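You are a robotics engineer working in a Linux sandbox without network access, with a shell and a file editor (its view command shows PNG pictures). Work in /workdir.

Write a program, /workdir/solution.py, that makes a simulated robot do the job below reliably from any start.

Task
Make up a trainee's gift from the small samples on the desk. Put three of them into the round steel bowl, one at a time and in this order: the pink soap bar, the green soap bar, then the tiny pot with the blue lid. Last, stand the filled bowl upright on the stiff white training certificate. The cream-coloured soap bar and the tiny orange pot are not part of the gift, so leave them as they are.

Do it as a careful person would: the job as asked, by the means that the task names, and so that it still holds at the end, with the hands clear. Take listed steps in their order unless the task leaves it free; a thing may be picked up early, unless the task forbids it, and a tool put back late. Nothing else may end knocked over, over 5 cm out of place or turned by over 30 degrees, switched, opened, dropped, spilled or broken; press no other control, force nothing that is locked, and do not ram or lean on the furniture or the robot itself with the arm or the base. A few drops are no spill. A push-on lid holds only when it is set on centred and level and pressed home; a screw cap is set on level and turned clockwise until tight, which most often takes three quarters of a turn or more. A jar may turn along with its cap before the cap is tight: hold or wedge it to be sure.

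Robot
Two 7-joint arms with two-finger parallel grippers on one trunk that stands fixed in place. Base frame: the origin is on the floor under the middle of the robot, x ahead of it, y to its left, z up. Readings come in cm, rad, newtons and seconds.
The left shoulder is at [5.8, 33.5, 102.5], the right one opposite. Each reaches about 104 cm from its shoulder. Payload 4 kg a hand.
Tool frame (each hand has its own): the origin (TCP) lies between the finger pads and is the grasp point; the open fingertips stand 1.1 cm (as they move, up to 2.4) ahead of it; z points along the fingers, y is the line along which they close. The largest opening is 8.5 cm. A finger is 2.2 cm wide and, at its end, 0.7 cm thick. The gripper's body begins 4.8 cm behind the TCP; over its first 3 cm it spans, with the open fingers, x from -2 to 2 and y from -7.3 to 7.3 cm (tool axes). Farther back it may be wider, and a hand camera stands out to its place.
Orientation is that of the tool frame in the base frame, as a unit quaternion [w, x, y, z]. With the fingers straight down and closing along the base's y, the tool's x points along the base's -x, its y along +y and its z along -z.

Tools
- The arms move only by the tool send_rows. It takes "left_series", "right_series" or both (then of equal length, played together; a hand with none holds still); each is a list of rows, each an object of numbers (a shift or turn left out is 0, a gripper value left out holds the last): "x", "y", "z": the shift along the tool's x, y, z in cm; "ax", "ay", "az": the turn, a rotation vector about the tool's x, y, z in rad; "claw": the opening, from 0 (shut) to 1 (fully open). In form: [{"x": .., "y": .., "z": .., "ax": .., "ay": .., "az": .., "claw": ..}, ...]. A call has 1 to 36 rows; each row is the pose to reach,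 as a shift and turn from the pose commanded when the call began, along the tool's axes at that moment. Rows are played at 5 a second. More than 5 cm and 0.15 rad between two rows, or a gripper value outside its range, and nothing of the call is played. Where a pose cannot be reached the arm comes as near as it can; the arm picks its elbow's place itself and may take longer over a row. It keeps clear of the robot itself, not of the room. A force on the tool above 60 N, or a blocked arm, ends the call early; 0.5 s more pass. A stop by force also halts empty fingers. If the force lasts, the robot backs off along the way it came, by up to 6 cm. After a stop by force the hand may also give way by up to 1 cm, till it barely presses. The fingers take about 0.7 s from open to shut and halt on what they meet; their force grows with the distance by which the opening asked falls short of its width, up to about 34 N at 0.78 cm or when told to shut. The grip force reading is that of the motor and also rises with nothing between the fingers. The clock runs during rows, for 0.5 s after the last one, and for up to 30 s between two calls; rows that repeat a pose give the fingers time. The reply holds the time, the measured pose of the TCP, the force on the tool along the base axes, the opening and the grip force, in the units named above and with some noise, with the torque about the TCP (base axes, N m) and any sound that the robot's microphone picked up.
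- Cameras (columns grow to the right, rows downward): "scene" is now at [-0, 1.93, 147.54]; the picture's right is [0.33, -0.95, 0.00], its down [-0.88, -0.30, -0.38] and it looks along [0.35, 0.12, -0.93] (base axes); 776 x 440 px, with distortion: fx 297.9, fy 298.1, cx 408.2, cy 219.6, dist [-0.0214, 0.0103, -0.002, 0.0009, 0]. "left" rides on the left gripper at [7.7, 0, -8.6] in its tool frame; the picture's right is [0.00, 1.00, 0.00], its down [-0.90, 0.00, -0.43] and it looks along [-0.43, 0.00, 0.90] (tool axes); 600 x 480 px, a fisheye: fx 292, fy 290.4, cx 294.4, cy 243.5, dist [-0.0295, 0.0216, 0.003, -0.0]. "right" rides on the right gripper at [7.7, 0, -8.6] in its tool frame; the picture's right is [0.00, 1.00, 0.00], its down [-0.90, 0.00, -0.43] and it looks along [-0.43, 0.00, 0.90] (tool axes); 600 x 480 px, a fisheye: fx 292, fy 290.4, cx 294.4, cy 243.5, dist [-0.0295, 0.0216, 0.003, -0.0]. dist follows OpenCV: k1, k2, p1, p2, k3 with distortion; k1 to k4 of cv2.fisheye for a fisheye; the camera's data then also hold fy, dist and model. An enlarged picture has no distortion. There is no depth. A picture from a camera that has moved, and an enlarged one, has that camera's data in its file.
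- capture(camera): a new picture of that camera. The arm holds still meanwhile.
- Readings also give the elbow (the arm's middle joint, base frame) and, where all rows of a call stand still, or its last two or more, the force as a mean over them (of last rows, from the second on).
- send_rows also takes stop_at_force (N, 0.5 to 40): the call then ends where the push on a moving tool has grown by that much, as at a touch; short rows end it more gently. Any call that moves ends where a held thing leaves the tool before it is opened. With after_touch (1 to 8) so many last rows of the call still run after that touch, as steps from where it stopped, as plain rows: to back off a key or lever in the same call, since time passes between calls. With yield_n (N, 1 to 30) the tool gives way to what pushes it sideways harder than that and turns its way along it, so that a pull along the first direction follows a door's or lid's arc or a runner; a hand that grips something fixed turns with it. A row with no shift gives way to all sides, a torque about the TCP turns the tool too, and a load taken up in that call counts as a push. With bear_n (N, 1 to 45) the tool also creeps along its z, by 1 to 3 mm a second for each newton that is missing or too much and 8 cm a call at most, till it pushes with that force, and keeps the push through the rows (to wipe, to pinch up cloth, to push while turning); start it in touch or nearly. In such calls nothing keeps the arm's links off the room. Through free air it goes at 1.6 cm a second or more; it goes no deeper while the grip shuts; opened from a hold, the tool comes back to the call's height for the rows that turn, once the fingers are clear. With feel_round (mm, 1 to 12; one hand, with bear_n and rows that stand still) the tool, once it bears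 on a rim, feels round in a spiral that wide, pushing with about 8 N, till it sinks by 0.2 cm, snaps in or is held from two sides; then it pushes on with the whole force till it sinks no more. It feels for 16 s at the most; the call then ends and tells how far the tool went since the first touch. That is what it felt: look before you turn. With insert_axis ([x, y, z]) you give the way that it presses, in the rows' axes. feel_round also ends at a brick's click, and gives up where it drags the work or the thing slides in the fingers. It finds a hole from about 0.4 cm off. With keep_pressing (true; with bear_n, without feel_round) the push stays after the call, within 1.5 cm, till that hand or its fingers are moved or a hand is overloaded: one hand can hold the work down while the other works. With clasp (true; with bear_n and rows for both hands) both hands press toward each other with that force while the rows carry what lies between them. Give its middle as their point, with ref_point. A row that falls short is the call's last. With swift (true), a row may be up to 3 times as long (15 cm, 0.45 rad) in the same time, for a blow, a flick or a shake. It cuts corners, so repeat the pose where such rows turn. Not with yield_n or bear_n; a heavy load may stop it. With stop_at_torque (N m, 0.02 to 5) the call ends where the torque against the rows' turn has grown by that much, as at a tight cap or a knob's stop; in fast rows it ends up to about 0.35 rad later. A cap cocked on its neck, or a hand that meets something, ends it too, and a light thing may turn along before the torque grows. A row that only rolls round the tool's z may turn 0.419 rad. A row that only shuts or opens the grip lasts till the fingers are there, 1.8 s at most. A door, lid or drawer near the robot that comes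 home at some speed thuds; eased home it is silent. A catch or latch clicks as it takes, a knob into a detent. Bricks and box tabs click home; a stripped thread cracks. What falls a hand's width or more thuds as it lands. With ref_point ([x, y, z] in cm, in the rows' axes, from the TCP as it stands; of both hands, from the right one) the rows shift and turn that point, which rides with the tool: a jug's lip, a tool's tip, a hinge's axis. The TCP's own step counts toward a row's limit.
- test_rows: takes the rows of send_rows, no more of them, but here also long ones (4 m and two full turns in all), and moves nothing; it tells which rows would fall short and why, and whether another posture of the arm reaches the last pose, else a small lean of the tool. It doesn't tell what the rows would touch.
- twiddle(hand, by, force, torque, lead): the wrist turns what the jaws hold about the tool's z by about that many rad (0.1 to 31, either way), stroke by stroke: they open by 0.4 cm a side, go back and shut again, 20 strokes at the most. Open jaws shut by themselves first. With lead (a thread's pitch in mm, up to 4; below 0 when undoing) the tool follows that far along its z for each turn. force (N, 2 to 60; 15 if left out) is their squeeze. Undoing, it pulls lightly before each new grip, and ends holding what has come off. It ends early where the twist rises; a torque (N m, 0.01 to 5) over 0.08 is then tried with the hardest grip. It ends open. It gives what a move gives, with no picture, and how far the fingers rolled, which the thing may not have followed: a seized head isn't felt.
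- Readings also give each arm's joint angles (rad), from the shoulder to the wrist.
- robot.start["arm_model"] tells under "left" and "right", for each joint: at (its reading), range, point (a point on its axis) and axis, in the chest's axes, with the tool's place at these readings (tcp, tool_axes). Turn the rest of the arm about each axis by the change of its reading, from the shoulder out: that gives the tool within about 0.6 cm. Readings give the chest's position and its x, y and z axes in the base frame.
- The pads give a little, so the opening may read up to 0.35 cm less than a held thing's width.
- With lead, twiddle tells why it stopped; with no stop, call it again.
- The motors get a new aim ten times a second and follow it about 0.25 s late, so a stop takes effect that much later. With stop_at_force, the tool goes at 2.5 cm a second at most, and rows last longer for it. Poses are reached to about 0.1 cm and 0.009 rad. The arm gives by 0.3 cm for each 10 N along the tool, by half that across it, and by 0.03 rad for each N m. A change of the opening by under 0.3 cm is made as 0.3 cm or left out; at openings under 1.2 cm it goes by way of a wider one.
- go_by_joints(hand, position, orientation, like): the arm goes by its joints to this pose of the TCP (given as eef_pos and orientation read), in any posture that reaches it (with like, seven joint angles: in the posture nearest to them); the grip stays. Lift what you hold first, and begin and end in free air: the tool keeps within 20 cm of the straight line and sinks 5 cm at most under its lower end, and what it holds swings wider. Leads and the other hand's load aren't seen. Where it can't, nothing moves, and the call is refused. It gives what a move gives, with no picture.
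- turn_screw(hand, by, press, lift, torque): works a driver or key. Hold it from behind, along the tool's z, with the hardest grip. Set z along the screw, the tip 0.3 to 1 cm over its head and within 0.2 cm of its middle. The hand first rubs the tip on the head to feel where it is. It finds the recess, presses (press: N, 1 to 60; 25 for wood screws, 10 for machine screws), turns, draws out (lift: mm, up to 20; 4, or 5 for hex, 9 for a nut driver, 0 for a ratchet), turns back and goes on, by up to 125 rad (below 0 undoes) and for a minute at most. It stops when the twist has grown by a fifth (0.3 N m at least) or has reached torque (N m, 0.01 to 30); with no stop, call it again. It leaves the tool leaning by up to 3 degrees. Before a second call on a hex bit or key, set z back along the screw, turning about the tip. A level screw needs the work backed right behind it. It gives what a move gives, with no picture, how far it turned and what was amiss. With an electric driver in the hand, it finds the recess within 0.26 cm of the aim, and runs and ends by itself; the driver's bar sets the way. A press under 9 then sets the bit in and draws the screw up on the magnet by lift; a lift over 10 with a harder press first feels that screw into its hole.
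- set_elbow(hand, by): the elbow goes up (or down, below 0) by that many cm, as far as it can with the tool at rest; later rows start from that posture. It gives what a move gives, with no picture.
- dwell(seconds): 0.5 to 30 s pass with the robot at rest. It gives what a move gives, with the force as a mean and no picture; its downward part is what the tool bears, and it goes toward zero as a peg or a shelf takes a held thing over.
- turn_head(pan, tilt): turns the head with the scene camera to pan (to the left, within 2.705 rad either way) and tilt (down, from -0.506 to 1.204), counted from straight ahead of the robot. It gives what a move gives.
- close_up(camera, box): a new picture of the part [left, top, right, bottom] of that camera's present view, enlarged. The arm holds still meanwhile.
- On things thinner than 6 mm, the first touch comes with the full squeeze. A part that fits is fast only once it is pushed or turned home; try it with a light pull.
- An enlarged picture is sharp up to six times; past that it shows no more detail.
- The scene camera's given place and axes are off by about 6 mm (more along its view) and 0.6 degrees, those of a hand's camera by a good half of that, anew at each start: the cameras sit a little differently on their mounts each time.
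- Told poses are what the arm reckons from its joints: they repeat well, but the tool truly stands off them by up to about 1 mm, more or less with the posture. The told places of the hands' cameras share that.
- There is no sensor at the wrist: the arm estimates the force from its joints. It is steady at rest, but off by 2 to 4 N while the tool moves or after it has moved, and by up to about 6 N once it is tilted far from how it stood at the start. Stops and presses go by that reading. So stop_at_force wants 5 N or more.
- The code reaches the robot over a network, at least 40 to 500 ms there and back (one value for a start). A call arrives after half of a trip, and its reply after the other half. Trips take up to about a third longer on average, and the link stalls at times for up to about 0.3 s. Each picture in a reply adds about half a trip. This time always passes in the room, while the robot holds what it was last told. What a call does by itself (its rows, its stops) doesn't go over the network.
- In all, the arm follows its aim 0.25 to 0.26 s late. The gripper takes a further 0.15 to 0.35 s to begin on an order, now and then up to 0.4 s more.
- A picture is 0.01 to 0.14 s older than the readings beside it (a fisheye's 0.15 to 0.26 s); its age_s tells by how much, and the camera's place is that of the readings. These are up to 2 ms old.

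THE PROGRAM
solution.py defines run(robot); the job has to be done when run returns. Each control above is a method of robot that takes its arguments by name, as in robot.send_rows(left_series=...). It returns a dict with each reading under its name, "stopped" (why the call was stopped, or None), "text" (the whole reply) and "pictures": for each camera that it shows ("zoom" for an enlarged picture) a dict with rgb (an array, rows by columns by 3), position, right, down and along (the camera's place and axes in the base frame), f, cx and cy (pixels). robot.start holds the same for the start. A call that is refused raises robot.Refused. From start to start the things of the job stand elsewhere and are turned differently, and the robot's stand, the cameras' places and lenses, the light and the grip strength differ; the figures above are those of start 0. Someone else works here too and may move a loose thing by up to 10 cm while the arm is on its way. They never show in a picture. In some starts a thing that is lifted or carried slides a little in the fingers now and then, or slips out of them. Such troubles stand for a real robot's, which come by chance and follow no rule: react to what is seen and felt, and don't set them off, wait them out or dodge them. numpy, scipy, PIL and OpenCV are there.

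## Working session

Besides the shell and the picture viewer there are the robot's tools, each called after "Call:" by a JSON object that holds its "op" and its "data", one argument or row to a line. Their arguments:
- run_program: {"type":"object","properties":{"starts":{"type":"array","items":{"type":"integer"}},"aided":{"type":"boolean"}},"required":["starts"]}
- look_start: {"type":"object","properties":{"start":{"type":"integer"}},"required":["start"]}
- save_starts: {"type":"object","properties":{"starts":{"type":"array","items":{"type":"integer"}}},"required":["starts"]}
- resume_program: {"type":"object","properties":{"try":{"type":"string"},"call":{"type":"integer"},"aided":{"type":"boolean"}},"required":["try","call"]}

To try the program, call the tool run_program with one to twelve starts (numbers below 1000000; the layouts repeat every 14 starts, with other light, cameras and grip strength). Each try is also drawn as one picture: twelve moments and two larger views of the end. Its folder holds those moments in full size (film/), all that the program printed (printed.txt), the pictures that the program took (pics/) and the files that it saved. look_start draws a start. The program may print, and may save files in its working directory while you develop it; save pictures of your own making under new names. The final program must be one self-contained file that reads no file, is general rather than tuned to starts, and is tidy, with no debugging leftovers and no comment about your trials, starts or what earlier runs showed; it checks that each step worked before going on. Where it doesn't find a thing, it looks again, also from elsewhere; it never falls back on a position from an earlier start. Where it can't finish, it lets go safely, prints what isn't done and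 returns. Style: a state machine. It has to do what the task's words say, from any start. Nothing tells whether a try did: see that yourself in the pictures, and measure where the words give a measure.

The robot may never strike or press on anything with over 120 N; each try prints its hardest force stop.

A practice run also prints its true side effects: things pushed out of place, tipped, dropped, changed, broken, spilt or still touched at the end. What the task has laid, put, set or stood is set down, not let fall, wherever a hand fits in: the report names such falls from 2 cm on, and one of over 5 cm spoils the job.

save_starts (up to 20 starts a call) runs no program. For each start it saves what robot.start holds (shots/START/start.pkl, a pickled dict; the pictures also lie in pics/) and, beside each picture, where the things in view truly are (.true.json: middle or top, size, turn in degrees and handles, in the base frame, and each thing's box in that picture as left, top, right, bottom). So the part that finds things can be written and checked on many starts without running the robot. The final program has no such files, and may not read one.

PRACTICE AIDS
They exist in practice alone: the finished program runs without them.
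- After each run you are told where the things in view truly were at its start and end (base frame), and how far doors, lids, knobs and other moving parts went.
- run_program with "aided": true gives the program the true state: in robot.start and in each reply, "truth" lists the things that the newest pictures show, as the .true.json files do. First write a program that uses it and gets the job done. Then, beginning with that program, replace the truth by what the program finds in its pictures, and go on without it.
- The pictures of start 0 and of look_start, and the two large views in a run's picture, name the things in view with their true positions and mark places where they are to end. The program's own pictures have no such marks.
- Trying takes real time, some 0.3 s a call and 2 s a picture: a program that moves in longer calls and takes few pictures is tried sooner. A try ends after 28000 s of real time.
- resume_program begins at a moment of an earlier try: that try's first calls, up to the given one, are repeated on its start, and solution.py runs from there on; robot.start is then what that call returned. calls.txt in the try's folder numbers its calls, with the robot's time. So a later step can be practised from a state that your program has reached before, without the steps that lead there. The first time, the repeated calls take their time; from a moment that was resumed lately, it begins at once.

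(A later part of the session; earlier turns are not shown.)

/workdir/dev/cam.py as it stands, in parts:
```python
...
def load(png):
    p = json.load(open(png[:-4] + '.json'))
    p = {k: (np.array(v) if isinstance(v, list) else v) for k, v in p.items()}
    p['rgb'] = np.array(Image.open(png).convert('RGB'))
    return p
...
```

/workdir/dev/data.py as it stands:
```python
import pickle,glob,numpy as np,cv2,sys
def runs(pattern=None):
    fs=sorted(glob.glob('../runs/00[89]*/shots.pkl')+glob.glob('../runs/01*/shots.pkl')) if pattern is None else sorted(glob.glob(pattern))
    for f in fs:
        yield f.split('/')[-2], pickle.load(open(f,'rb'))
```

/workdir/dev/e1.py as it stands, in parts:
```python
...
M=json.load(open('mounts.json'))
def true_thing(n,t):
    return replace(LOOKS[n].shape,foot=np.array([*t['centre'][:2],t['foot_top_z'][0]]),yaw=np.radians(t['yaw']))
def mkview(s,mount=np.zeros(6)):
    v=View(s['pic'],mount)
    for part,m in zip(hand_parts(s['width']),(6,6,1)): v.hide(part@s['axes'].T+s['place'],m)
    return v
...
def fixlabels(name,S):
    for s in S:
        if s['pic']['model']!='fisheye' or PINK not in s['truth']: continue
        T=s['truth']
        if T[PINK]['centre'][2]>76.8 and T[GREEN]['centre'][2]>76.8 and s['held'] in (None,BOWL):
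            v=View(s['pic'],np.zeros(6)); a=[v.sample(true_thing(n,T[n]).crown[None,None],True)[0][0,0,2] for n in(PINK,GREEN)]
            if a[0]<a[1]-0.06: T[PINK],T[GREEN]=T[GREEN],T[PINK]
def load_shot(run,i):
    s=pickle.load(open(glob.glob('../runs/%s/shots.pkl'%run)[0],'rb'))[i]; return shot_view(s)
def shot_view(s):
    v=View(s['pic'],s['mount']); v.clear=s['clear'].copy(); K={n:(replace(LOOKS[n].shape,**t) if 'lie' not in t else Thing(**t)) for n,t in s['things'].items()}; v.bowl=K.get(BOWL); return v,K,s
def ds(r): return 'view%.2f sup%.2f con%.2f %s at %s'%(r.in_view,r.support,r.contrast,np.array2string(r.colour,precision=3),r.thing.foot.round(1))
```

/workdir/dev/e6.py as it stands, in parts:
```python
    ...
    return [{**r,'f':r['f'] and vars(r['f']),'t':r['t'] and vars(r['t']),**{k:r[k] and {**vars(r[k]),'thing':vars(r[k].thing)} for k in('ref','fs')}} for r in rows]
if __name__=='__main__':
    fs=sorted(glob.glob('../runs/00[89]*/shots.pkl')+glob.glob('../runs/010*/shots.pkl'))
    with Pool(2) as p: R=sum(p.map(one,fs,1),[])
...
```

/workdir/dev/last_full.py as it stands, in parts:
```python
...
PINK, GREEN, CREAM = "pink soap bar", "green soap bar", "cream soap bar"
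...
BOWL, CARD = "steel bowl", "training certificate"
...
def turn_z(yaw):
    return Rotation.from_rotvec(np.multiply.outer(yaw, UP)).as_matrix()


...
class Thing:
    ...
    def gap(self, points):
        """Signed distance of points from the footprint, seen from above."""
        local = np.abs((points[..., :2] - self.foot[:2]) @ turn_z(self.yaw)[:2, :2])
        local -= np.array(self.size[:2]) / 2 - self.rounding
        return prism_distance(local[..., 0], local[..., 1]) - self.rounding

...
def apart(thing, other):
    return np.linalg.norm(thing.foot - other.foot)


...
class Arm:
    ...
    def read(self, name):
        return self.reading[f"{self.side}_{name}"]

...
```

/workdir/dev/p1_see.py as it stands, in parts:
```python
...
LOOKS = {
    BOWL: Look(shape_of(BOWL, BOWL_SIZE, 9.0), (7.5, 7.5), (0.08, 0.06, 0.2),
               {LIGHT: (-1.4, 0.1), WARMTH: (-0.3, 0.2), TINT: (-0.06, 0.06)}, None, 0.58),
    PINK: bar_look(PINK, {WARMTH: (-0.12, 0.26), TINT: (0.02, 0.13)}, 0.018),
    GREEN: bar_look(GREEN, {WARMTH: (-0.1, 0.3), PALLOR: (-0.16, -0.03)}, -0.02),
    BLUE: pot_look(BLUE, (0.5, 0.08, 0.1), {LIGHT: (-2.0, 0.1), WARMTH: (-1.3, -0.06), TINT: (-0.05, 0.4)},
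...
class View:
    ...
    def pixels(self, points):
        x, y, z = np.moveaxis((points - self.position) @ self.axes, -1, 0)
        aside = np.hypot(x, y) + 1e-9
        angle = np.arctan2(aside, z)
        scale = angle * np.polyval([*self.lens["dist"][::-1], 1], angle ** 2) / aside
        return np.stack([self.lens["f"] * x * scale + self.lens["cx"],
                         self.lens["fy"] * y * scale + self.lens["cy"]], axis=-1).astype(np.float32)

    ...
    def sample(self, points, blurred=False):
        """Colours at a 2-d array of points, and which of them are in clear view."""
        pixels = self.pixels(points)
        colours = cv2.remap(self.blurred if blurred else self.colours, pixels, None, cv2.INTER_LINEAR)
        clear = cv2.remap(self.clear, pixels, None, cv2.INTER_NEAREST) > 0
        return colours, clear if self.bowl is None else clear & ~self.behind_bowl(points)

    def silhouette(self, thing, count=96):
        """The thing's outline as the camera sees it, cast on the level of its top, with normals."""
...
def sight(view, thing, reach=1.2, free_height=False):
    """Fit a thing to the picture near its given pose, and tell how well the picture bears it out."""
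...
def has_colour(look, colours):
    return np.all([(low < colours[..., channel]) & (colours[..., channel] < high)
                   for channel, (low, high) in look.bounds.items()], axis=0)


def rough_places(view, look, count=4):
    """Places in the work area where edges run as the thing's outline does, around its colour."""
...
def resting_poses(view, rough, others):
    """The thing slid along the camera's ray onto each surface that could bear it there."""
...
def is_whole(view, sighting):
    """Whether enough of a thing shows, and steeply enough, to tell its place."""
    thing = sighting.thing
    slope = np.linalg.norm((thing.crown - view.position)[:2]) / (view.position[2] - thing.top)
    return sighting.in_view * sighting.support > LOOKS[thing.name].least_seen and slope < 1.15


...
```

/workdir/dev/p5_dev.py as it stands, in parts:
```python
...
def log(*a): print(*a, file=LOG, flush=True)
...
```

View /workdir/tmp_odd.png

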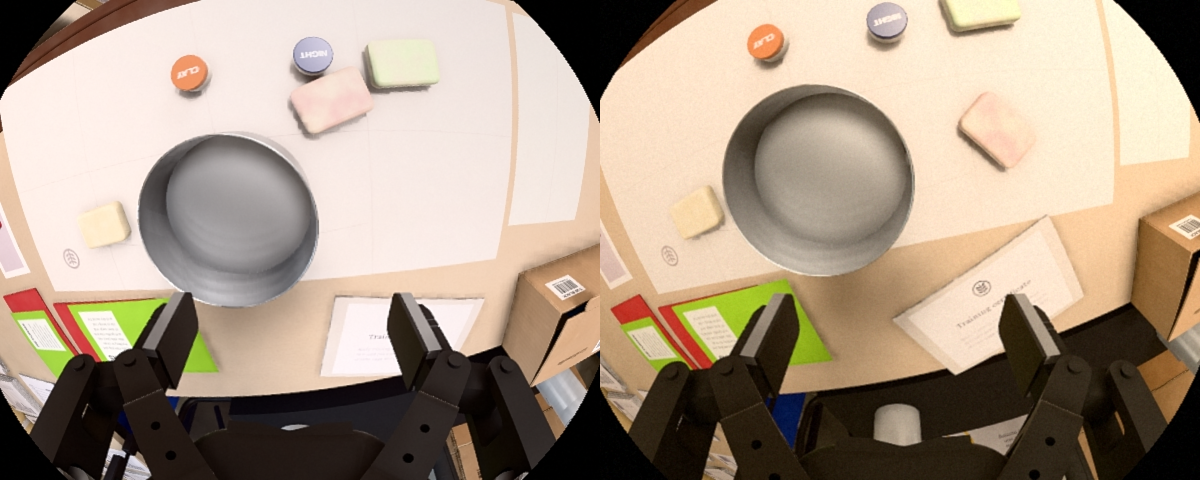

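```bash
cd /workdir/dev; cat > e13.py <<'EOF'
# statistics of true and false soap candidates
from e1 import *
from multiprocessing import Pool
def feats(v,t):
    r=sight(v,t); ring,nm=v.silhouette(r.thing); out={}
    for k,st in dict(a=(0.3,0.08,0.025),b=(0.15,0.06,0.025),c=(0.1,0.05,0.02)).items():
        old=LOOKS[t.name]; LOOKS[t.name]=replace(old,step=st); q=sight(v,t); LOOKS[t.name]=old
        out[k]=q.support; out[k+'foot']=q.thing.foot
    for dist in (0.45,1.5):
        a,c=v.sample((ring+dist*nm)[None],blurred=True); out[dist]=(r.colour-a[0])[c[0]]
    return dict(view=r.in_view,sup=r.support,con=r.contrast,col=r.colour,foot=r.thing.foot,whole=is_whole(v,replace(r,support=1.0)),**{str(k):x for k,x in out.items()})
def one(f):
    name,S=next(runs(f)); rows=[]; aided='truth' in S[0]
    if aided: fixlabels(name,S)
    for i,s in enumerate(S):
        if s['pic']['model']!='fisheye' or s['held']: continue
        if aided: v=mkview(s,np.array(M[name])); K={n:true_thing(n,t) for n,t in s['truth'].items()}; v.bowl=K[BOWL]
        else:
            if i<3 or s['place'][2]<83: continue
            v,K,_=shot_view(s)
        for n in (PINK,GREEN):
            for rough in rough_places(v,LOOKS[n]):
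                for t in resting_poses(v,rough,{m:K[m] for m in (BOWL,CARD) if m in K}):
                    r=sight(v,t)
                    if r.in_view<0.65 or r.support<0.5 or not has_colour(LOOKS[n],r.colour): continue
                    rows.append(dict(run=name,i=i,n=n,aided=aided,err=apart(r.thing,K[n]),**feats(v,t),true=K[n].foot))
    return rows
if __name__=='__main__':
    fs=sorted(glob.glob('../runs/00[89]*/shots.pkl')+glob.glob('../runs/01[034]*/shots.pkl'))
    with Pool(2) as p: R=sum(p.map(one,fs,1),[])
    pickle.dump(R,open('soap.pkl','wb'))
EOF
export OMP_NUM_THREADS=1 OPENBLAS_NUM_THREADS=1; time python3 e13.py; cat > e14.py <<'EOF'
import pickle,numpy as np
np.set_printoptions(precision=3,suppress=True,linewidth=200)
R=[r for r in pickle.load(open('soap.pkl','rb')) if r['whole']]
for n,sg in (('pink soap bar',1),('green soap bar',-1)):
    Q=[r for r in R if r['n']==n]; T=[r for r in Q if r['err']<0.7]; F=[r for r in Q if r['err']>=0.7]
    print(n,len(T),len(F))
    for k in 'abc':
        print(k,'sup',np.percentile([r[k] for r in T],[0,2,5,10,25]),'err',np.percentile([np.linalg.norm(r[k+'foot']-r['true']) for r in T if r['aided']],[50,90,100]))
    f=lambda r,d: (sg*r[d][:,2]>0.015).mean()
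    for d in('0.45','1.5'): print(d,np.percentile([f(r,d) for r in T],[0,2,5,10,25]))
    for r in sorted(F,key=lambda r:-r['b'])[:28]: print('  ',r['run'],r['i'],'err%.1f'%r['err'],r['foot'].round(0),'v%.2f a%.2f b%.2f c%.2f near%.2f far%.2f'%(r['view'],r['a'],r['b'],r['c'],f(r,'0.45'),f(r,'1.5')),r['col'])
EOF
python3 e14.py
```

```text
multiprocessing.pool.RemoteTraceback: 
"""
Traceback (most recent call last):
  File "/workdir/dev/e13.py", line 26, in one
    rows.append(dict(run=name,i=i,n=n,aided=aided,err=apart(r.thing,K[n]),**feats(v,t),true=K[n].foot))
                                                                    ~^^^
KeyError: 'pink soap bar'
"""

The above exception was the direct cause of the following exception:

Traceback (most recent call last):
  File "/workdir/dev/e13.py", line 30, in <module>
    with Pool(2) as p: R=sum(p.map(one,fs,1),[])
                             ~~~~~^^^^^^^^^^
KeyError: 'pink soap bar'

real	1m51.768s
user	3m25.603s
sys	0m1.111s
Traceback (most recent call last):
  File "/workdir/dev/e14.py", line 3, in <module>
    R=[r for r in pickle.load(open('soap.pkl','rb')) if r['whole']]
                              ~~~~^^^^^^^^^^^^^^^^^
FileNotFoundError: [Errno 2] No such file or directory: 'soap.pkl'
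```

```bash
cd /workdir/dev; sed -i 's/        for n in (PINK,GREEN):/        for n in {PINK,GREEN}\&set(K):/' e13.py; for f in ../runs/01[134]*/log.txt; do echo $f $(grep -m5 "^  seen" $f | sed -E 's/\([^)]*\)//g; s/  seen/|/'); done;  export OMP_NUM_THREADS=1 OPENBLAS_NUM_THREADS=1; python3 e13.py; python3 e14.py
```

```text
../runs/011_start0/log.txt | steel pink green blue cream orang train | green blue orang | blue cream orang | steel pink green blue cream train | pink
../runs/013_start14/log.txt | steel pink green blue cream orang train | steel green blue orang | steel blue cream orang train | steel pink green blue cream train | pink
../runs/013_start15/log.txt | steel blue cream orang train | steel blue orang train | steel blue cream orang train | steel pink blue cream train | blue
../runs/013_start16/log.txt | steel pink green blue cream orang train | steel green blue orang train | steel blue cream orang train | steel pink cream train | pink green blue
../runs/013_start17/log.txt | steel pink green blue cream orang train | steel blue orang train | steel cream orang train | steel pink green blue cream train | pink green
../runs/014_start18/log.txt | steel pink green blue cream orang train | steel blue orang train | steel blue orang | steel pink cream train | pink train
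../runs/014_start19/log.txt | steel pink green blue orang train | steel blue orang | steel blue cream orang train | steel pink green blue cream train | pink green
../runs/014_start20/log.txt | steel pink green blue cream orang train | steel green blue orang train | blue cream orang train | steel pink green cream train | pink green blue
../runs/014_start21/log.txt | steel pink green blue cream orang train | steel green blue orang | steel blue cream orang | steel cream train | pink
pink soap bar 205 163
a sup [0.615 0.719 0.75  0.802 0.906] err [0.077 0.161 0.359]
b sup [0.719 0.773 0.823 0.854 0.958] err [0.08  0.161 0.39 ]
c sup [0.781 0.834 0.875 0.917 1.   ] err [0.085 0.169 0.76 ]
0.45 [0.177 0.463 0.669 0.927 1.   ]
1.5 [0.242 0.72  0.825 0.926 0.979]
   013_start15 21 err0.7 [34. 19. 76.] v1.00 a1.00 b1.00 c1.00 near1.00 far0.98 [-0.06   0.063  0.056  0.068]
   013_start16 20 err0.9 [36. 26. 76.] v1.00 a1.00 b1.00 c1.00 near0.93 far0.90 [-0.119  0.107  0.112  0.131]
   014_start18 6 err11.1 [48.  5. 75.] v1.00 a1.00 b1.00 c1.00 near1.00 far1.00 [-0.092  0.083  0.056  0.071]
   014_start19 21 err0.7 [71. 17. 75.] v0.81 a0.96 b1.00 c1.00 near0.47 far1.00 [-0.068  0.042  0.029  0.037]
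   014_start21 6 err2.2 [55. 11. 75.] v1.00 a1.00 b1.00 c1.00 near1.00 far1.00 [-0.108  0.083  0.06   0.075]
   014_start21 9 err8.9 [62.  8. 75.] v1.00 a1.00 b1.00 c1.00 near1.00 far1.00 [-0.058  0.076  0.043  0.057]
   014_start21 18 err10.6 [47.  7. 75.] v1.00 a1.00 b1.00 c1.00 near1.00 far1.00 [-0.091  0.089  0.06   0.076]
   014_start21 21 err1.8 [46. 14. 75.] v0.96 a1.00 b1.00 c1.00 near1.00 far1.00 [-0.127  0.086  0.061  0.076]
   014_start19 6 err6.2 [70. 17. 75.] v1.00 a0.93 b0.99 c1.00 near0.61 far0.82 [-0.066  0.053  0.031  0.041]
   013_start17 7 err4.1 [62. 16. 75.] v1.00 a0.84 b0.95 c1.00 near0.99 far1.00 [-0.07   0.075  0.053  0.067]
   009_start3 18 err1.6 [40. 20. 76.] v1.00 a0.78 b0.93 c0.94 near0.79 far0.80 [-0.205  0.155  0.07   0.1  ]
   014_start19 12 err0.9 [71. 18. 75.] v1.00 a0.80 b0.93 c1.00 near0.59 far0.83 [-0.063  0.052  0.032  0.041]
   013_start14 3 err0.9 [60. -6. 75.] v1.00 a0.76 b0.91 c0.97 near0.89 far1.00 [-0.034  0.066  0.037  0.049]
   013_start17 6 err4.0 [62. 16. 75.] v0.79 a0.84 b0.89 c0.79 near0.72 far0.99 [-0.069  0.073  0.053  0.066]
   013_start15 17 err1.3 [57. 27. 76.] v0.71 a0.87 b0.88 c0.93 near0.87 far1.00 [-0.096  0.067  0.056  0.067]
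   009_start3 0 err0.9 [62. -3. 75.] v1.00 a0.84 b0.88 c0.94 near0.94 far1.00 [-0.065  0.065  0.044  0.056]
   010_start8 19 err1.7 [39. 17. 76.] v1.00 a0.78 b0.88 c0.97 near0.70 far0.70 [-0.128  0.079  0.047  0.062]
   013_start16 17 err1.6 [56. 30. 76.] v1.00 a0.77 b0.86 c0.96 near0.77 far0.66 [-0.109  0.095  0.082  0.101]
   014_start20 3 err1.0 [63. -5. 75.] v0.88 a0.82 b0.86 c0.88 near0.93 far1.00 [-0.038  0.04   0.032  0.039]
   009_start2 18 err1.6 [37. 25. 76.] v1.00 a0.84 b0.85 c0.91 near0.81 far0.79 [-0.144  0.08   0.059  0.075]
   009_start4 18 err1.5 [38.  3. 76.] v1.00 a0.52 b0.85 c0.89 near0.80 far0.81 [-0.265  0.121  0.053  0.074]
   009_start5 18 err14.0 [28.  3. 76.] v0.69 a0.83 b0.85 c0.85 near0.53 far0.48 [-0.059  0.029  0.024  0.029]
   009_start2 12 err1.3 [56. 30. 76.] v1.00 a0.73 b0.84 c0.92 near0.82 far0.91 [-0.112  0.081  0.06   0.075]
   010_start11 25 err2.6 [37. 11. 76.] v1.00 a0.54 b0.83 c0.86 near0.51 far0.66 [-0.118  0.086  0.03   0.047]
   009_start5 4 err1.5 [64. 32. 76.] v0.97 a0.74 b0.83 c0.87 near0.87 far0.88 [-0.097  0.076  0.056  0.071]
   009_start2 14 err1.8 [56. 29. 76.] v1.00 a0.71 b0.82 c0.90 near0.78 far0.65 [-0.13   0.079  0.058  0.075]
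   009_start5 14 err3.5 [65. 30. 76.] v0.85 a0.61 b0.82 c0.89 near0.68 far0.54 [-0.119  0.068  0.032  0.046]
   010_start12 6 err33.2 [80. -6. 75.] v1.00 a0.78 b0.82 c0.85 near0.35 far0.35 [-0.483  0.124  0.079  0.101]
green soap bar 153 140
a sup [0.833 0.97  1.    1.    1.   ] err [0.092 0.189 0.647]
b sup [0.896 0.99  1.    1.    1.   ] err [0.092 0.195 0.643]
c sup [0.927 1.    1.    1.    1.   ] err [0.097 0.193 0.634]
0.45 [0.702 0.761 0.827 0.906 1.   ]
1.5 [0.8   0.851 0.873 0.922 1.   ]
   013_start15 21 err1.5 [38. 12. 76.] v0.95 a1.00 b1.00 c1.00 near1.00 far1.00 [ 0.005  0.056 -0.092 -0.081]
   013_start16 16 err24.6 [57. 49. 75.] v1.00 a1.00 b1.00 c1.00 near1.00 far1.00 [-0.042  0.126 -0.064 -0.041]
   013_start16 17 err0.8 [51. 25. 76.] v1.00 a1.00 b1.00 c1.00 near0.85 far1.00 [-0.05   0.13  -0.056 -0.033]
   013_start16 20 err1.2 [32. 19. 76.] v1.00 a1.00 b1.00 c1.00 near1.00 far1.00 [-0.036  0.1   -0.048 -0.031]
   013_start17 3 err1.1 [73.  9. 75.] v1.00 a1.00 b1.00 c1.00 near1.00 far1.00 [-0.012  0.074 -0.077 -0.064]
   013_start17 18 err2.4 [63. 32. 76.] v1.00 a0.85 b1.00 c1.00 near0.82 far1.00 [-0.018  0.094 -0.075 -0.058]
   013_start17 22 err2.5 [63. 32. 76.] v1.00 a0.92 b1.00 c1.00 near0.79 far1.00 [-0.024  0.088 -0.086 -0.071]
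   013_start17 23 err3.0 [64. 33. 76.] v0.72 a1.00 b1.00 c0.90 near0.96 far1.00 [-0.007  0.103 -0.092 -0.073]
   013_start17 27 err3.3 [58. 28. 76.] v0.75 a0.67 b1.00 c1.00 near0.85 far1.00 [-0.017  0.086 -0.084 -0.069]
   013_start17 32 err2.4 [40. 17. 76.] v1.00 a0.77 b1.00 c1.00 near0.81 far1.00 [-0.041  0.079 -0.084 -0.07 ]
   013_start17 33 err2.4 [40. 17. 76.] v1.00 a0.97 b1.00 c1.00 near0.86 far1.00 [-0.047  0.085 -0.089 -0.073]
   014_start18 12 err1.6 [51. 13. 75.] v1.00 a1.00 b1.00 c1.00 near1.00 far1.00 [-0.108  0.107 -0.097 -0.077]
   014_start19 9 err1.7 [58. 17. 75.] v0.93 a1.00 b1.00 c1.00 near1.00 far1.00 [-0.044  0.098 -0.082 -0.065]
   014_start20 3 err1.2 [68.  4. 75.] v0.67 a1.00 b1.00 c1.00 near1.00 far1.00 [ 0.009  0.065 -0.087 -0.076]
   014_start20 9 err7.2 [61. 11. 75.] v1.00 a1.00 b1.00 c1.00 near1.00 far1.00 [-0.018  0.078 -0.057 -0.042]
   014_start20 12 err8.3 [49. 10. 75.] v1.00 a1.00 b1.00 c1.00 near1.00 far1.00 [-0.032  0.117 -0.074 -0.052]
   014_start20 15 err1.1 [56. 13. 75.] v0.92 a1.00 b1.00 c1.00 near1.00 far1.00 [-0.059  0.107 -0.086 -0.067]
   014_start21 24 err2.8 [54.  8. 75.] v1.00 a1.00 b1.00 c1.00 near1.00 far1.00 [-0.089  0.095 -0.095 -0.078]
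   014_start21 28 err1.3 [55.  7. 75.] v1.00 a0.57 b1.00 c1.00 near0.88 far1.00 [-0.211  0.103 -0.099 -0.081]
   014_start21 30 err15.2 [55.  2. 75.] v1.00 a1.00 b1.00 c1.00 near1.00 far1.00 [-0.055  0.096 -0.086 -0.069]
   014_start21 33 err1.4 [59. 12. 75.] v1.00 a1.00 b1.00 c1.00 near1.00 far1.00 [-0.092  0.088 -0.077 -0.061]
   014_start21 36 err7.7 [58.  9. 75.] v1.00 a1.00 b1.00 c1.00 near1.00 far1.00 [-0.075  0.096 -0.092 -0.075]
   013_start17 18 err2.4 [63. 32. 76.] v1.00 a0.84 b0.99 c1.00 near0.89 far1.00 [-0.019  0.096 -0.075 -0.058]
   013_start17 29 err2.7 [58. 26. 76.] v1.00 a0.61 b0.97 c1.00 near0.69 far0.99 [-0.031  0.104 -0.062 -0.043]
   013_start15 17 err1.8 [61. 23. 76.] v0.68 a0.98 b0.94 c0.94 near0.92 far1.00 [-0.035  0.072 -0.081 -0.065]
   013_start17 24 err2.7 [63. 31. 76.] v1.00 a0.78 b0.94 c0.98 near0.70 far0.94 [-0.025  0.076 -0.082 -0.068]
   009_start4 13 err2.3 [52. 23. 76.] v0.70 a0.91 b0.93 c0.85 near0.98 far1.00 [-0.071  0.042 -0.072 -0.067]
   013_start17 28 err2.9 [60. 28. 76.] v0.88 a0.90 b0.92 c0.96 near0.76 far1.00 [-0.001  0.1   -0.089 -0.071]
```

```bash
cd /workdir/dev; grep -n -E "seen|approach" ../runs/013_start16/log.txt | cut -c1-190 | head -14; cat > e15.py <<'EOF'
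from e1 import *
ims=[]
for run,idx in [('013_start15',(0,3)),('013_start16',(0,16)),('014_start21',(0,3))]:
    K0=load_shot(run,5)[1] if run!='013_start15' else load_shot(run,9)[1]
    for i in idx:
        v,K,s=load_shot(run,i); print(run,i)
        K={**load_shot(run,9)[1],**K} if i<5 else K
        for n in (PINK,GREEN,CREAM):
            if n in K: print('  ',n[:5],ds(sight(v,K[n])))
        ims.append(cv2.resize(s['pic']['rgb'],(450,360),interpolation=cv2.INTER_AREA))
cv2.imwrite('../tmp_odd.png',np.vstack([np.hstack(ims[0::2]),np.hstack(ims[1::2])])[...,::-1])
EOF
python3 e15.py
```

```text
6:  seen steel(52.4 28.3 75.0 0) pink (56.7 6.4 75.0 -51) green(57.1 49.0 75.0 90) blue (68.0 19.1 75.0 0) cream(68.1 9.1 75.0 90) orang(71.0 31.1 75.0 0) train(32.9 22.6 75.0 86)
9:  seen steel(52.3 28.1 75.0 0) green(67.9 9.0 75.0 -89) blue (67.9 19.0 75.0 0) orang(70.9 30.9 75.0 0) train(32.8 22.5 75.0 86)
12:  seen steel(52.5 28.0 75.0 0) blue (68.2 19.0 75.0 0) cream(57.2 48.9 75.0 90) orang(71.2 30.9 75.0 0) train(33.1 22.5 75.0 86)
17:  seen steel(52.5 28.1 75.0 0) pink (56.7 6.4 75.0 -51) cream(57.0 48.9 75.0 -90) train(32.9 22.6 75.0 86)
18:== approach pink soap bar t=29
21:  seen pink (56.8 6.3 75.0 -51) green(68.1 9.0 75.0 90) blue (68.1 18.9 75.0 0)
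41:  seen steel(52.5 28.1 75.0 0) pink (55.3 30.8 75.8 -47) cream(57.0 48.9 75.0 90) train(32.9 22.5 75.0 86)
42:== approach green soap bar t=60
45:  seen green(68.2 9.0 75.0 -90) blue (68.2 18.9 75.0 0)
65:  seen steel(52.6 28.1 75.0 0) pink (55.4 30.8 75.8 -47) green(51.1 24.7 75.8 44) cream(57.0 48.9 75.0 90) train(33.0 22.5 75.0 86)
66:== approach pot with the blue lid t=94
69:  seen blue (68.2 19.0 75.0 0) orang(71.2 30.9 75.0 0)
89:  seen steel(52.6 28.2 75.0 0) pink (55.3 30.9 75.8 -47) green(51.0 24.9 75.8 46) blue (56.7 23.9 75.8 -47) cream(57.1 48.9 75.0 90) train(32.9 22.5 75.0 86)
92:  seen green(51.4 25.4 75.8 44) cream(56.9 48.7 75.0 89) train(32.9 22.5 75.0 86)
013_start15 0
   pink  view1.00 sup0.00 con0.00 [-0.295 -0.006  0.021  0.02 ] at [57.4 29.4 75.8]
   green view1.00 sup0.78 con0.56 [-0.013  0.043 -0.026 -0.018] at [73.9  4.  75. ]
   cream view1.00 sup0.93 con0.93 [-0.081  0.126 -0.002  0.02 ] at [62.7 43.9 75. ]
013_start15 3
   pink  view0.89 sup0.00 con0.00 [-0.214 -0.027 -0.009 -0.014] at [58.6 29.6 75.8]
   green view0.64 sup1.00 con1.00 [ 0.007  0.076 -0.075 -0.061] at [73.3  3.9 75. ]
   cream view1.00 sup1.00 con1.00 [-0.103  0.109 -0.035 -0.016] at [62.1 44.  75. ]
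013_start16 0
   pink  view1.00 sup0.28 con0.09 [-0.41   0.058  0.06   0.07 ] at [56.5 31.9 75.8]
   green view1.00 sup0.96 con0.77 [-0.017  0.052 -0.026 -0.017] at [68.1  9.1 75. ]
   cream view1.00 sup1.00 con1.00 [-0.049  0.137 -0.063 -0.038] at [57.1 49.  75. ]
013_start16 16
   pink  view0.62 sup1.00 con0.23 [-0.078  0.098  0.039  0.057] at [55.6 30.4 75.8]
   green view0.69 sup1.00 con1.00 [-0.031  0.093 -0.046 -0.029] at [51.4 25.4 75.8]
   cream view1.00 sup1.00 con1.00 [-0.042  0.126 -0.064 -0.041] at [56.9 48.7 75. ]
014_start21 0
   pink  view1.00 sup0.26 con0.26 [-0.019 -0.003  0.006  0.006] at [60.5 15.8 75. ]
   green view1.00 sup1.00 con1.00 [-0.012  0.066 -0.067 -0.056] at [68.5  4.  75. ]
   cream view1.00 sup1.00 con1.00 [-0.047  0.116 -0.033 -0.012] at [57.1 44.3 75. ]
014_start21 3
   pink  view0.62 sup0.97 con0.97 [-0.031  0.077  0.053  0.067] at [64.9 -6.6 75. ]
   green view0.61 sup1.00 con1.00 [ 0.004  0.087 -0.087 -0.071] at [68.  4. 75.]
   cream view1.00 sup1.00 con1.00 [-0.05   0.137 -0.039 -0.015] at [56.9 43.9 75. ]
```

View /workdir/tmp_odd.png

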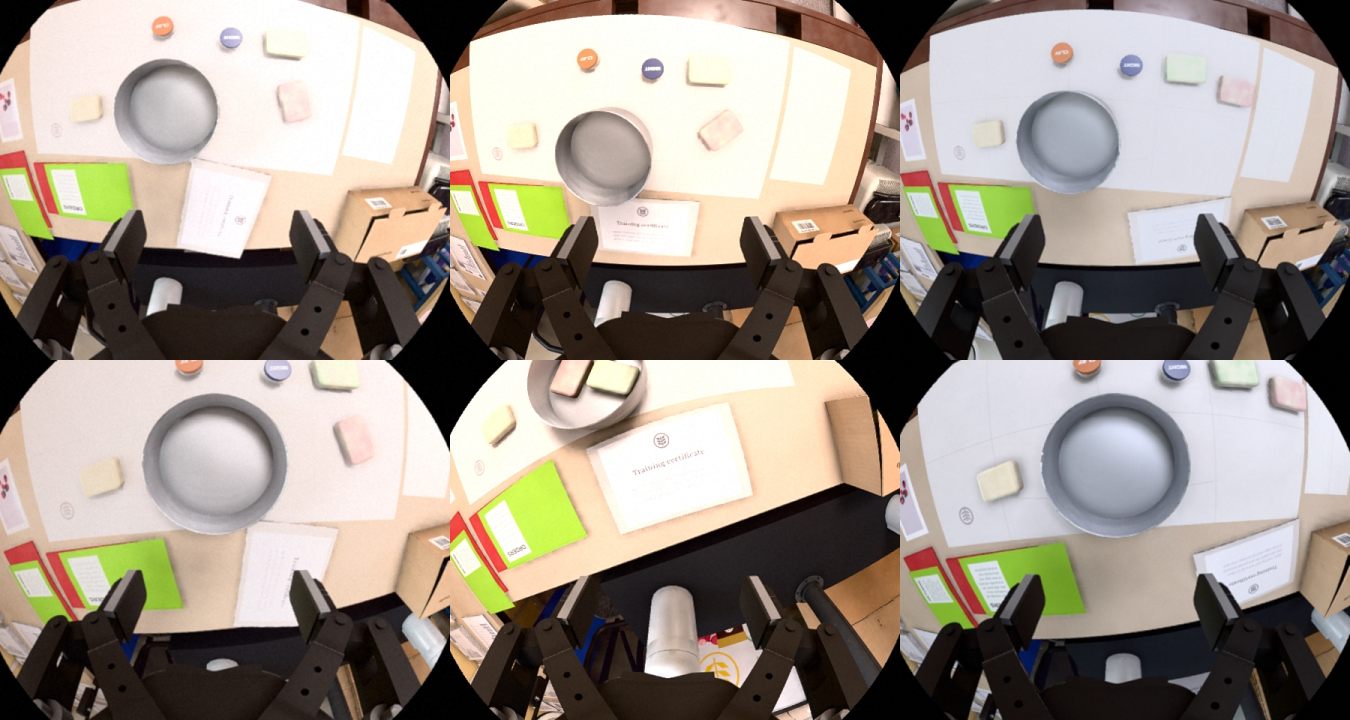

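```bash
cd /workdir/dev; cat > e16.py <<'EOF'
# raw colours of soaps on the desk and of the white reference, by kind of picture
from e1 import *
from multiprocessing import Pool
def one(f):
    name,S=next(runs(f)); rows=[]; aided='truth' in S[0]
    if aided: fixlabels(name,S); T0={n:true_thing(n,t) for n,t in S[0]['truth'].items()}
    else:
        T0={}
        for s in S[3:]:
            if s['held']: break
            T0=shot_view(s)[1]
        if GREEN not in T0: T0[GREEN]=[k for k in (shot_view(s)[1] for s in S[5:12]) if GREEN in k][0][GREEN]
    for i,s in enumerate(S):
        if s['pic']['model']!='fisheye': continue
        if aided: v=mkview(s,np.array(M[name])); K={n:true_thing(n,t) for n,t in s['truth'].items()}; v.bowl=K[BOWL]
        else:
            v,K,_=shot_view({**s,'mount':S[3]['mount']})
            if i<4: K=T0
        rgb=cv2.GaussianBlur(s['pic']['rgb'].astype(np.float32),(0,0),.8); pale=rgb.min(2); white=np.median(rgb[pale>=np.percentile(pale,80)],0)
        for n in (PINK,GREEN,CREAM):
            if n not in K or (s['held'] and n==(s['held'] if aided else s['target'])): continue
            r=sight(v,K[n])
            if r.in_view<0.55 or r.support<0.7: continue
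            t=r.thing; face=np.moveaxis(np.mgrid[-3:3:30j,-2:2:20j,0:1],0,-1)[:,:,0]@turn_z(t.yaw).T+t.crown
            c,ok=v.sample(face); px=cv2.remap(rgb,v.pixels(face),None,cv2.INTER_LINEAR)[ok]
            ring,nm=v.silhouette(t); pts=(ring+2.5*nm)[None]; _,ok2=v.sample(pts); ar=cv2.remap(rgb,v.pixels(pts),None,cv2.INTER_LINEAR)[ok2]
            rows.append(dict(run=name,i=i,n=n,white=white,rgb=np.median(px,0),around=np.median(ar,0) if len(ar) else white,col=r.colour,h=v.position[2]-t.top,dist=np.linalg.norm(v.position-t.crown),inbowl=K[BOWL].gap(t.foot)<0))
    return rows
if __name__=='__main__':
    fs=sorted(glob.glob('../runs/00[89]*/shots.pkl')+glob.glob('../runs/01[0134]*/shots.pkl'))
    with Pool(2) as p: R=sum(p.map(one,fs,1),[])
    pickle.dump(R,open('cols.pkl','wb'))
EOF
export OMP_NUM_THREADS=1 OPENBLAS_NUM_THREADS=1; python3 e16.py; cat > e17.py <<'EOF'
import pickle,numpy as np,cv2
np.set_printoptions(precision=3,suppress=True,linewidth=200)
R=pickle.load(open('cols.pkl','rb'))
for lo,hi in ((0,13),(13,25),(25,34),(34,60)):
    w=[r['white'].max() for r in R if lo<r['dist']<hi and not r['inbowl']]; print(lo,hi,len(w),np.percentile(w,[0,25,50,75,90,100]))
W=420; im=np.full((W,3*W,3),255,np.uint8); C={'pink':(200,0,255),'gree':(0,170,0),'crea':(0,140,255)}
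for r in R:
    for k,(x,y) in enumerate([((r['white'].max()-150)/110,0.5-r['col'][3]/0.3),((r['white'].max()-150)/110,0.5-r['col'][2]/0.3),(r['col'][1]/0.25,0.5-r['col'][2]/0.3)]):
        cv2.circle(im,(int((k+x)*W),int(y*W)),2 if r['inbowl'] else 3,C[r['n'][:4]],1 if r['inbowl'] else -1)
for k in range(3): cv2.line(im,(k*W,0),(k*W,W),(0,0,0))
for y in(-.1,-.05,0,.05,.1): cv2.line(im,(0,int((.5-y/.3)*W)),(3*W,int((.5-y/.3)*W)),(200,200,200))
cv2.imwrite('../tmp_odd.png',im)
EOF
python3 e17.py
```

```text
0 13 39 [220.708 241.433 250.439 254.411 254.708 254.864]
13 25 152 [213.172 233.068 244.355 254.352 254.594 254.834]
25 34 141 [187.351 232.144 241.414 251.738 254.312 254.833]
34 60 204 [183.59  230.418 244.419 253.119 254.528 254.833]
```

View /workdir/tmp_odd.png

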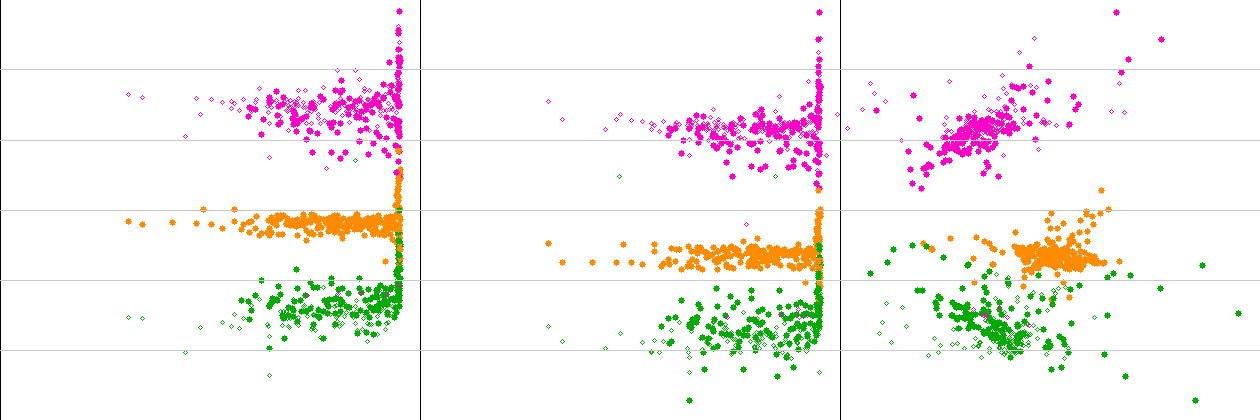

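```bash
cd /workdir/dev; cat > e18.py <<'EOF'
import pickle,numpy as np
np.set_printoptions(precision=0,suppress=True,linewidth=200)
R=pickle.load(open('cols.pkl','rb'))
for run in sorted({r['run'] for r in R}):
    Q=[r for r in R if r['run']==run and not r['inbowl']]
    g=[r for r in Q if r['n'][0]=='g']; c=[r for r in Q if r['n'][0]=='c']
    print(run,'clipped white %.2f'%np.mean([r['white'].max()>253 for r in Q]),'green clipped %d/%d'%(sum(r['rgb'].max()>252 for r in g),len(g)),'cream %d/%d'%(sum(r['rgb'].max()>252 for r in c),len(c)))
for run in ('013_start16','013_start15','008_start1'):
    for r in R:
        if r['run']==run and r['n'][0]!='p' and r['i']<10: print(run[-2:],r['i'],r['n'][:5],'d%.0f'%r['dist'],r['white'],r['around'],r['rgb'],'P %.3f'%r['col'][3])
EOF
python3 e18.py
```

```text
008_start1 clipped white 0.57 green clipped 5/7 cream 1/11
009_start0 clipped white 0.31 green clipped 1/3 cream 0/8
009_start2 clipped white 0.00 green clipped 0/4 cream 0/9
009_start3 clipped white 0.09 green clipped 0/4 cream 0/5
009_start4 clipped white 0.23 green clipped 0/2 cream 3/9
009_start5 clipped white 0.60 green clipped 2/5 cream 3/8
009_start6 clipped white 0.54 green clipped 1/4 cream 2/7
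009_start7 clipped white 0.00 green clipped 0/3 cream 0/9
010_start10 clipped white 0.23 green clipped 0/4 cream 0/7
010_start11 clipped white 0.19 green clipped 2/4 cream 1/10
010_start12 clipped white 0.00 green clipped 0/3 cream 0/7
010_start13 clipped white 0.00 green clipped 1/5 cream 1/9
010_start8 clipped white 0.00 green clipped 0/4 cream 0/8
010_start9 clipped white 0.00 green clipped 0/8 cream 0/12
011_start0 clipped white 0.04 green clipped 1/7 cream 0/16
013_start14 clipped white 0.17 green clipped 1/7 cream 0/13
013_start15 clipped white 0.55 green clipped 4/5 cream 3/11
013_start16 clipped white 0.88 green clipped 6/8 cream 13/13
013_start17 clipped white 0.32 green clipped 2/10 cream 11/21
014_start18 clipped white 0.06 green clipped 0/7 cream 0/10
014_start19 clipped white 0.20 green clipped 1/7 cream 6/12
014_start20 clipped white 0.77 green clipped 3/11 cream 3/16
014_start21 clipped white 0.16 green clipped 2/28 cream 0/20
16 0 green d40 [255. 255. 246.] [254. 254. 248.] [255. 255. 232.] P -0.017
16 0 cream d52 [255. 255. 246.] [255. 254. 240.] [255. 253. 212.] P -0.038
16 1 green d37 [254. 234. 221.] [254. 235. 222.] [255. 242. 205.] P -0.059
16 2 cream d36 [254. 239. 228.] [255. 232. 216.] [254. 228. 191.] P -0.004
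16 3 green d38 [251. 225. 212.] [252. 226. 213.] [251. 234. 200.] P -0.060
16 3 cream d38 [251. 225. 212.] [252. 223. 207.] [253. 219. 183.] P -0.005
16 4 green d22 [255. 246. 232.] [254. 246. 231.] [254. 253. 212.] P -0.058
16 5 green d14 [255. 253. 239.] [254. 250. 234.] [255. 254. 219.] P -0.032
16 7 green d38 [254. 231. 217.] [255. 232. 218.] [254. 240. 205.] P -0.060
16 7 cream d38 [254. 231. 217.] [254. 228. 212.] [254. 224. 188.] P -0.013
16 8 green d20 [255. 249. 235.] [254. 247. 232.] [254. 244. 201.] P -0.028
16 9 green d12 [255. 255. 249.] [254. 254. 242.] [188. 175. 140.] P -0.000
15 0 green d42 [254. 253. 253.] [254. 254. 253.] [254. 254. 242.] P -0.018
15 0 cream d48 [254. 253. 253.] [250. 238. 234.] [252. 236. 212.] P 0.020
15 2 cream d34 [251. 239. 237.] [248. 236. 233.] [251. 235. 213.] P -0.013
15 3 green d38 [249. 236. 236.] [252. 240. 237.] [252. 250. 225.] P -0.061
15 3 cream d37 [249. 236. 236.] [233. 220. 217.] [234. 218. 196.] P -0.016
15 7 cream d25 [254. 250. 248.] [247. 236. 232.] [251. 233. 209.] P 0.015
15 8 green d39 [250. 238. 238.] [253. 241. 239.] [253. 251. 226.] P -0.060
15 8 cream d37 [250. 238. 238.] [233. 221. 218.] [235. 219. 196.] P -0.014
15 9 green d21 [254. 254. 254.] [254. 249. 246.] [254. 254. 231.] P -0.028
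t1 0 green d43 [252. 242. 236.] [254. 243. 237.] [253. 251. 223.] P -0.057
t1 0 cream d49 [252. 242. 236.] [237. 223. 214.] [240. 221. 190.] P -0.004
t1 1 green d20 [255. 254. 246.] [255. 247. 239.] [255. 255. 227.] P -0.026
t1 2 green d18 [247. 236. 228.] [240. 228. 221.] [240. 238. 211.] P -0.056
t1 3 cream d31 [244. 233. 226.] [227. 214. 205.] [230. 212. 182.] P -0.007
t1 4 green d43 [255. 246. 240.] [255. 248. 240.] [255. 255. 227.] P -0.056
t1 4 cream d49 [255. 246. 240.] [241. 227. 217.] [244. 224. 193.] P 0.000
t1 5 green d20 [255. 255. 247.] [255. 247. 239.] [255. 255. 228.] P -0.025
t1 6 green d20 [251. 240. 232.] [246. 235. 228.] [245. 243. 214.] P -0.056
t1 7 cream d26 [255. 255. 254.] [255. 245. 235.] [255. 243. 208.] P -0.007
t1 8 cream d31 [255. 254. 248.] [249. 234. 224.] [252. 231. 199.] P 0.029
t1 9 green d22 [255. 248. 240.] [255. 244. 237.] [253. 252. 219.] P -0.049
```

```bash
cd /workdir/dev; python3 - <<'EOF'
s=open('e16.py').read()
s=s.replace("        for n in (PINK,GREEN,CREAM):","""        top=cv2.dilate(rgb.max(2),np.ones((3,3))); un=top<251; lv=np.log(rgb+12); pl=lv.min(2); WH={}
        for pc in (80,90,97): WH[pc]=np.median(lv[un&(pl>=np.percentile(pl[un],pc))],0)
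        for n in (PINK,GREEN,CREAM):""")
s=s.replace("            rows.append(dict(","""            m=np.zeros(un.shape,np.uint8); cv2.fillConvexPoly(m,np.rint(v.pixels(ring-0.3*nm)).astype(np.int32),1)
            pts=np.moveaxis(np.mgrid[-7:7:70j,-7:7:70j,0:1],0,-1)[:,:,0]+t.crown; pp=v.pixels(pts); _,okk=v.sample(pts)
            ins=okk&(cv2.remap(m,pp,None,cv2.INTER_NEAREST)>0); good=ins&(cv2.remap(top,pp,None,cv2.INTER_NEAREST)<251)
            L=cv2.remap(lv,pp,None,cv2.INTER_LINEAR)[good]
            rows.append(dict(WH=WH,share=good.sum()/max(ins.sum(),1),L=L,""")
open('e16.py','w').write(s)
EOF
export OMP_NUM_THREADS=1 OPENBLAS_NUM_THREADS=1; python3 e16.py; cat > e17.py <<'EOF'
import pickle,numpy as np,cv2
np.set_printoptions(precision=3,suppress=True,linewidth=200)
R=pickle.load(open('cols.pkl','rb')); R=[r for r in R if not r['inbowl']]
P=np.array([0.84,-1.16,0.32])
for pc in (80,90,97):
    dev=[]
    for run in {r['run'] for r in R}:
        Q=[r for r in R if r['run']==run]; ref=np.median([np.log(r['white']+12)@P for r in sorted(Q,key=lambda r:r['white'].max())[:4]])
        for r in Q: r['ref']=ref
        dev+=[(r['WH'][pc]@P-ref,r['white'].max()>253) for r in Q]
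    dev=np.array(dev); print(pc,np.percentile(dev[dev[:,1]==0,0],[0,5,50,95,100]),np.percentile(dev[dev[:,1]==1,0],[0,5,50,95,100]))
W=420; im=np.full((W,3*W,3),255,np.uint8); C={'pink':(200,0,255),'gree':(0,170,0),'crea':(0,140,255)}
for y in(-.1,-.05,0,.05,.1): cv2.line(im,(0,int((.5-y/.3)*W)),(3*W,int((.5-y/.3)*W)),(200,200,200))
for r in R:
    if len(r['L'])<5: continue
    p=np.median(r['L']@P); x=r['share']*.9+.02+np.random.rand()*.05*(r['share']>.99)
    for k,y in enumerate([p-r['ref'],p-r['WH'][80]@P,p-r['WH'][97]@P]): cv2.circle(im,(int((k+x)*W),int((.5-y/.3)*W)),3,C[r['n'][:4]],-1)
for k in range(3): cv2.line(im,(k*W,0),(k*W,W),(0,0,0))
cv2.imwrite('../tmp_odd.png',im)
for run in ('013_start16','013_start15','008_start1','009_start5'): print(run,[(r['n'][0],r['i'],round(float(r['share']),2)) for r in R if r['run']==run and r['i']<10])
EOF
python3 e17.py
```

```text
80 [-0.01  -0.004  0.     0.005  0.026] [-0.018 -0.01   0.01   0.035  0.058]
90 [-0.016 -0.006 -0.     0.004  0.027] [-0.028 -0.008  0.005  0.034  0.045]
97 [-0.031 -0.01  -0.002  0.003  0.009] [-0.02  -0.01   0.001  0.01   0.026]
013_start16 [('p', 0, 0.0), ('g', 0, 0.0), ('c', 0, 0.03), ('p', 1, 0.21), ('g', 1, 0.25), ('c', 2, 0.08), ('p', 3, 0.32), ('g', 3, 0.46), ('c', 3, 0.09), ('p', 4, 0.06), ('g', 4, 0.05), ('p', 5, 0.81), ('g', 5, 0.14), ('g', 7, 0.23), ('c', 7, 0.06), ('g', 8, 0.28), ('g', 9, 0.78)]
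013_start15 [('p', 0, 0.01), ('g', 0, 0.01), ('c', 0, 0.12), ('p', 1, 0.17), ('c', 2, 0.17), ('p', 3, 0.17), ('g', 3, 0.24), ('c', 3, 1.0), ('p', 4, 0.01), ('p', 5, 1.0), ('p', 6, 0.85), ('c', 7, 0.37), ('g', 8, 0.24), ('c', 8, 1.0), ('g', 9, 0.0)]
008_start1 [('p', 0, 0.09), ('g', 0, 0.12), ('c', 0, 1.0), ('p', 1, 0.22), ('g', 1, 0.03), ('g', 2, 1.0), ('p', 3, 1.0), ('c', 3, 1.0), ('p', 4, 0.07), ('g', 4, 0.1), ('c', 4, 1.0), ('p', 5, 0.19), ('g', 5, 0.02), ('g', 6, 1.0), ('c', 7, 0.04), ('c', 8, 0.19), ('g', 9, 0.23)]
009_start5 [('p', 0, 1.0), ('g', 0, 0.99), ('c', 0, 1.0), ('p', 1, 0.41), ('g', 1, 0.88), ('g', 2, 0.05), ('g', 4, 0.44), ('c', 4, 1.0), ('g', 5, 0.12), ('c', 8, 0.06)]
```

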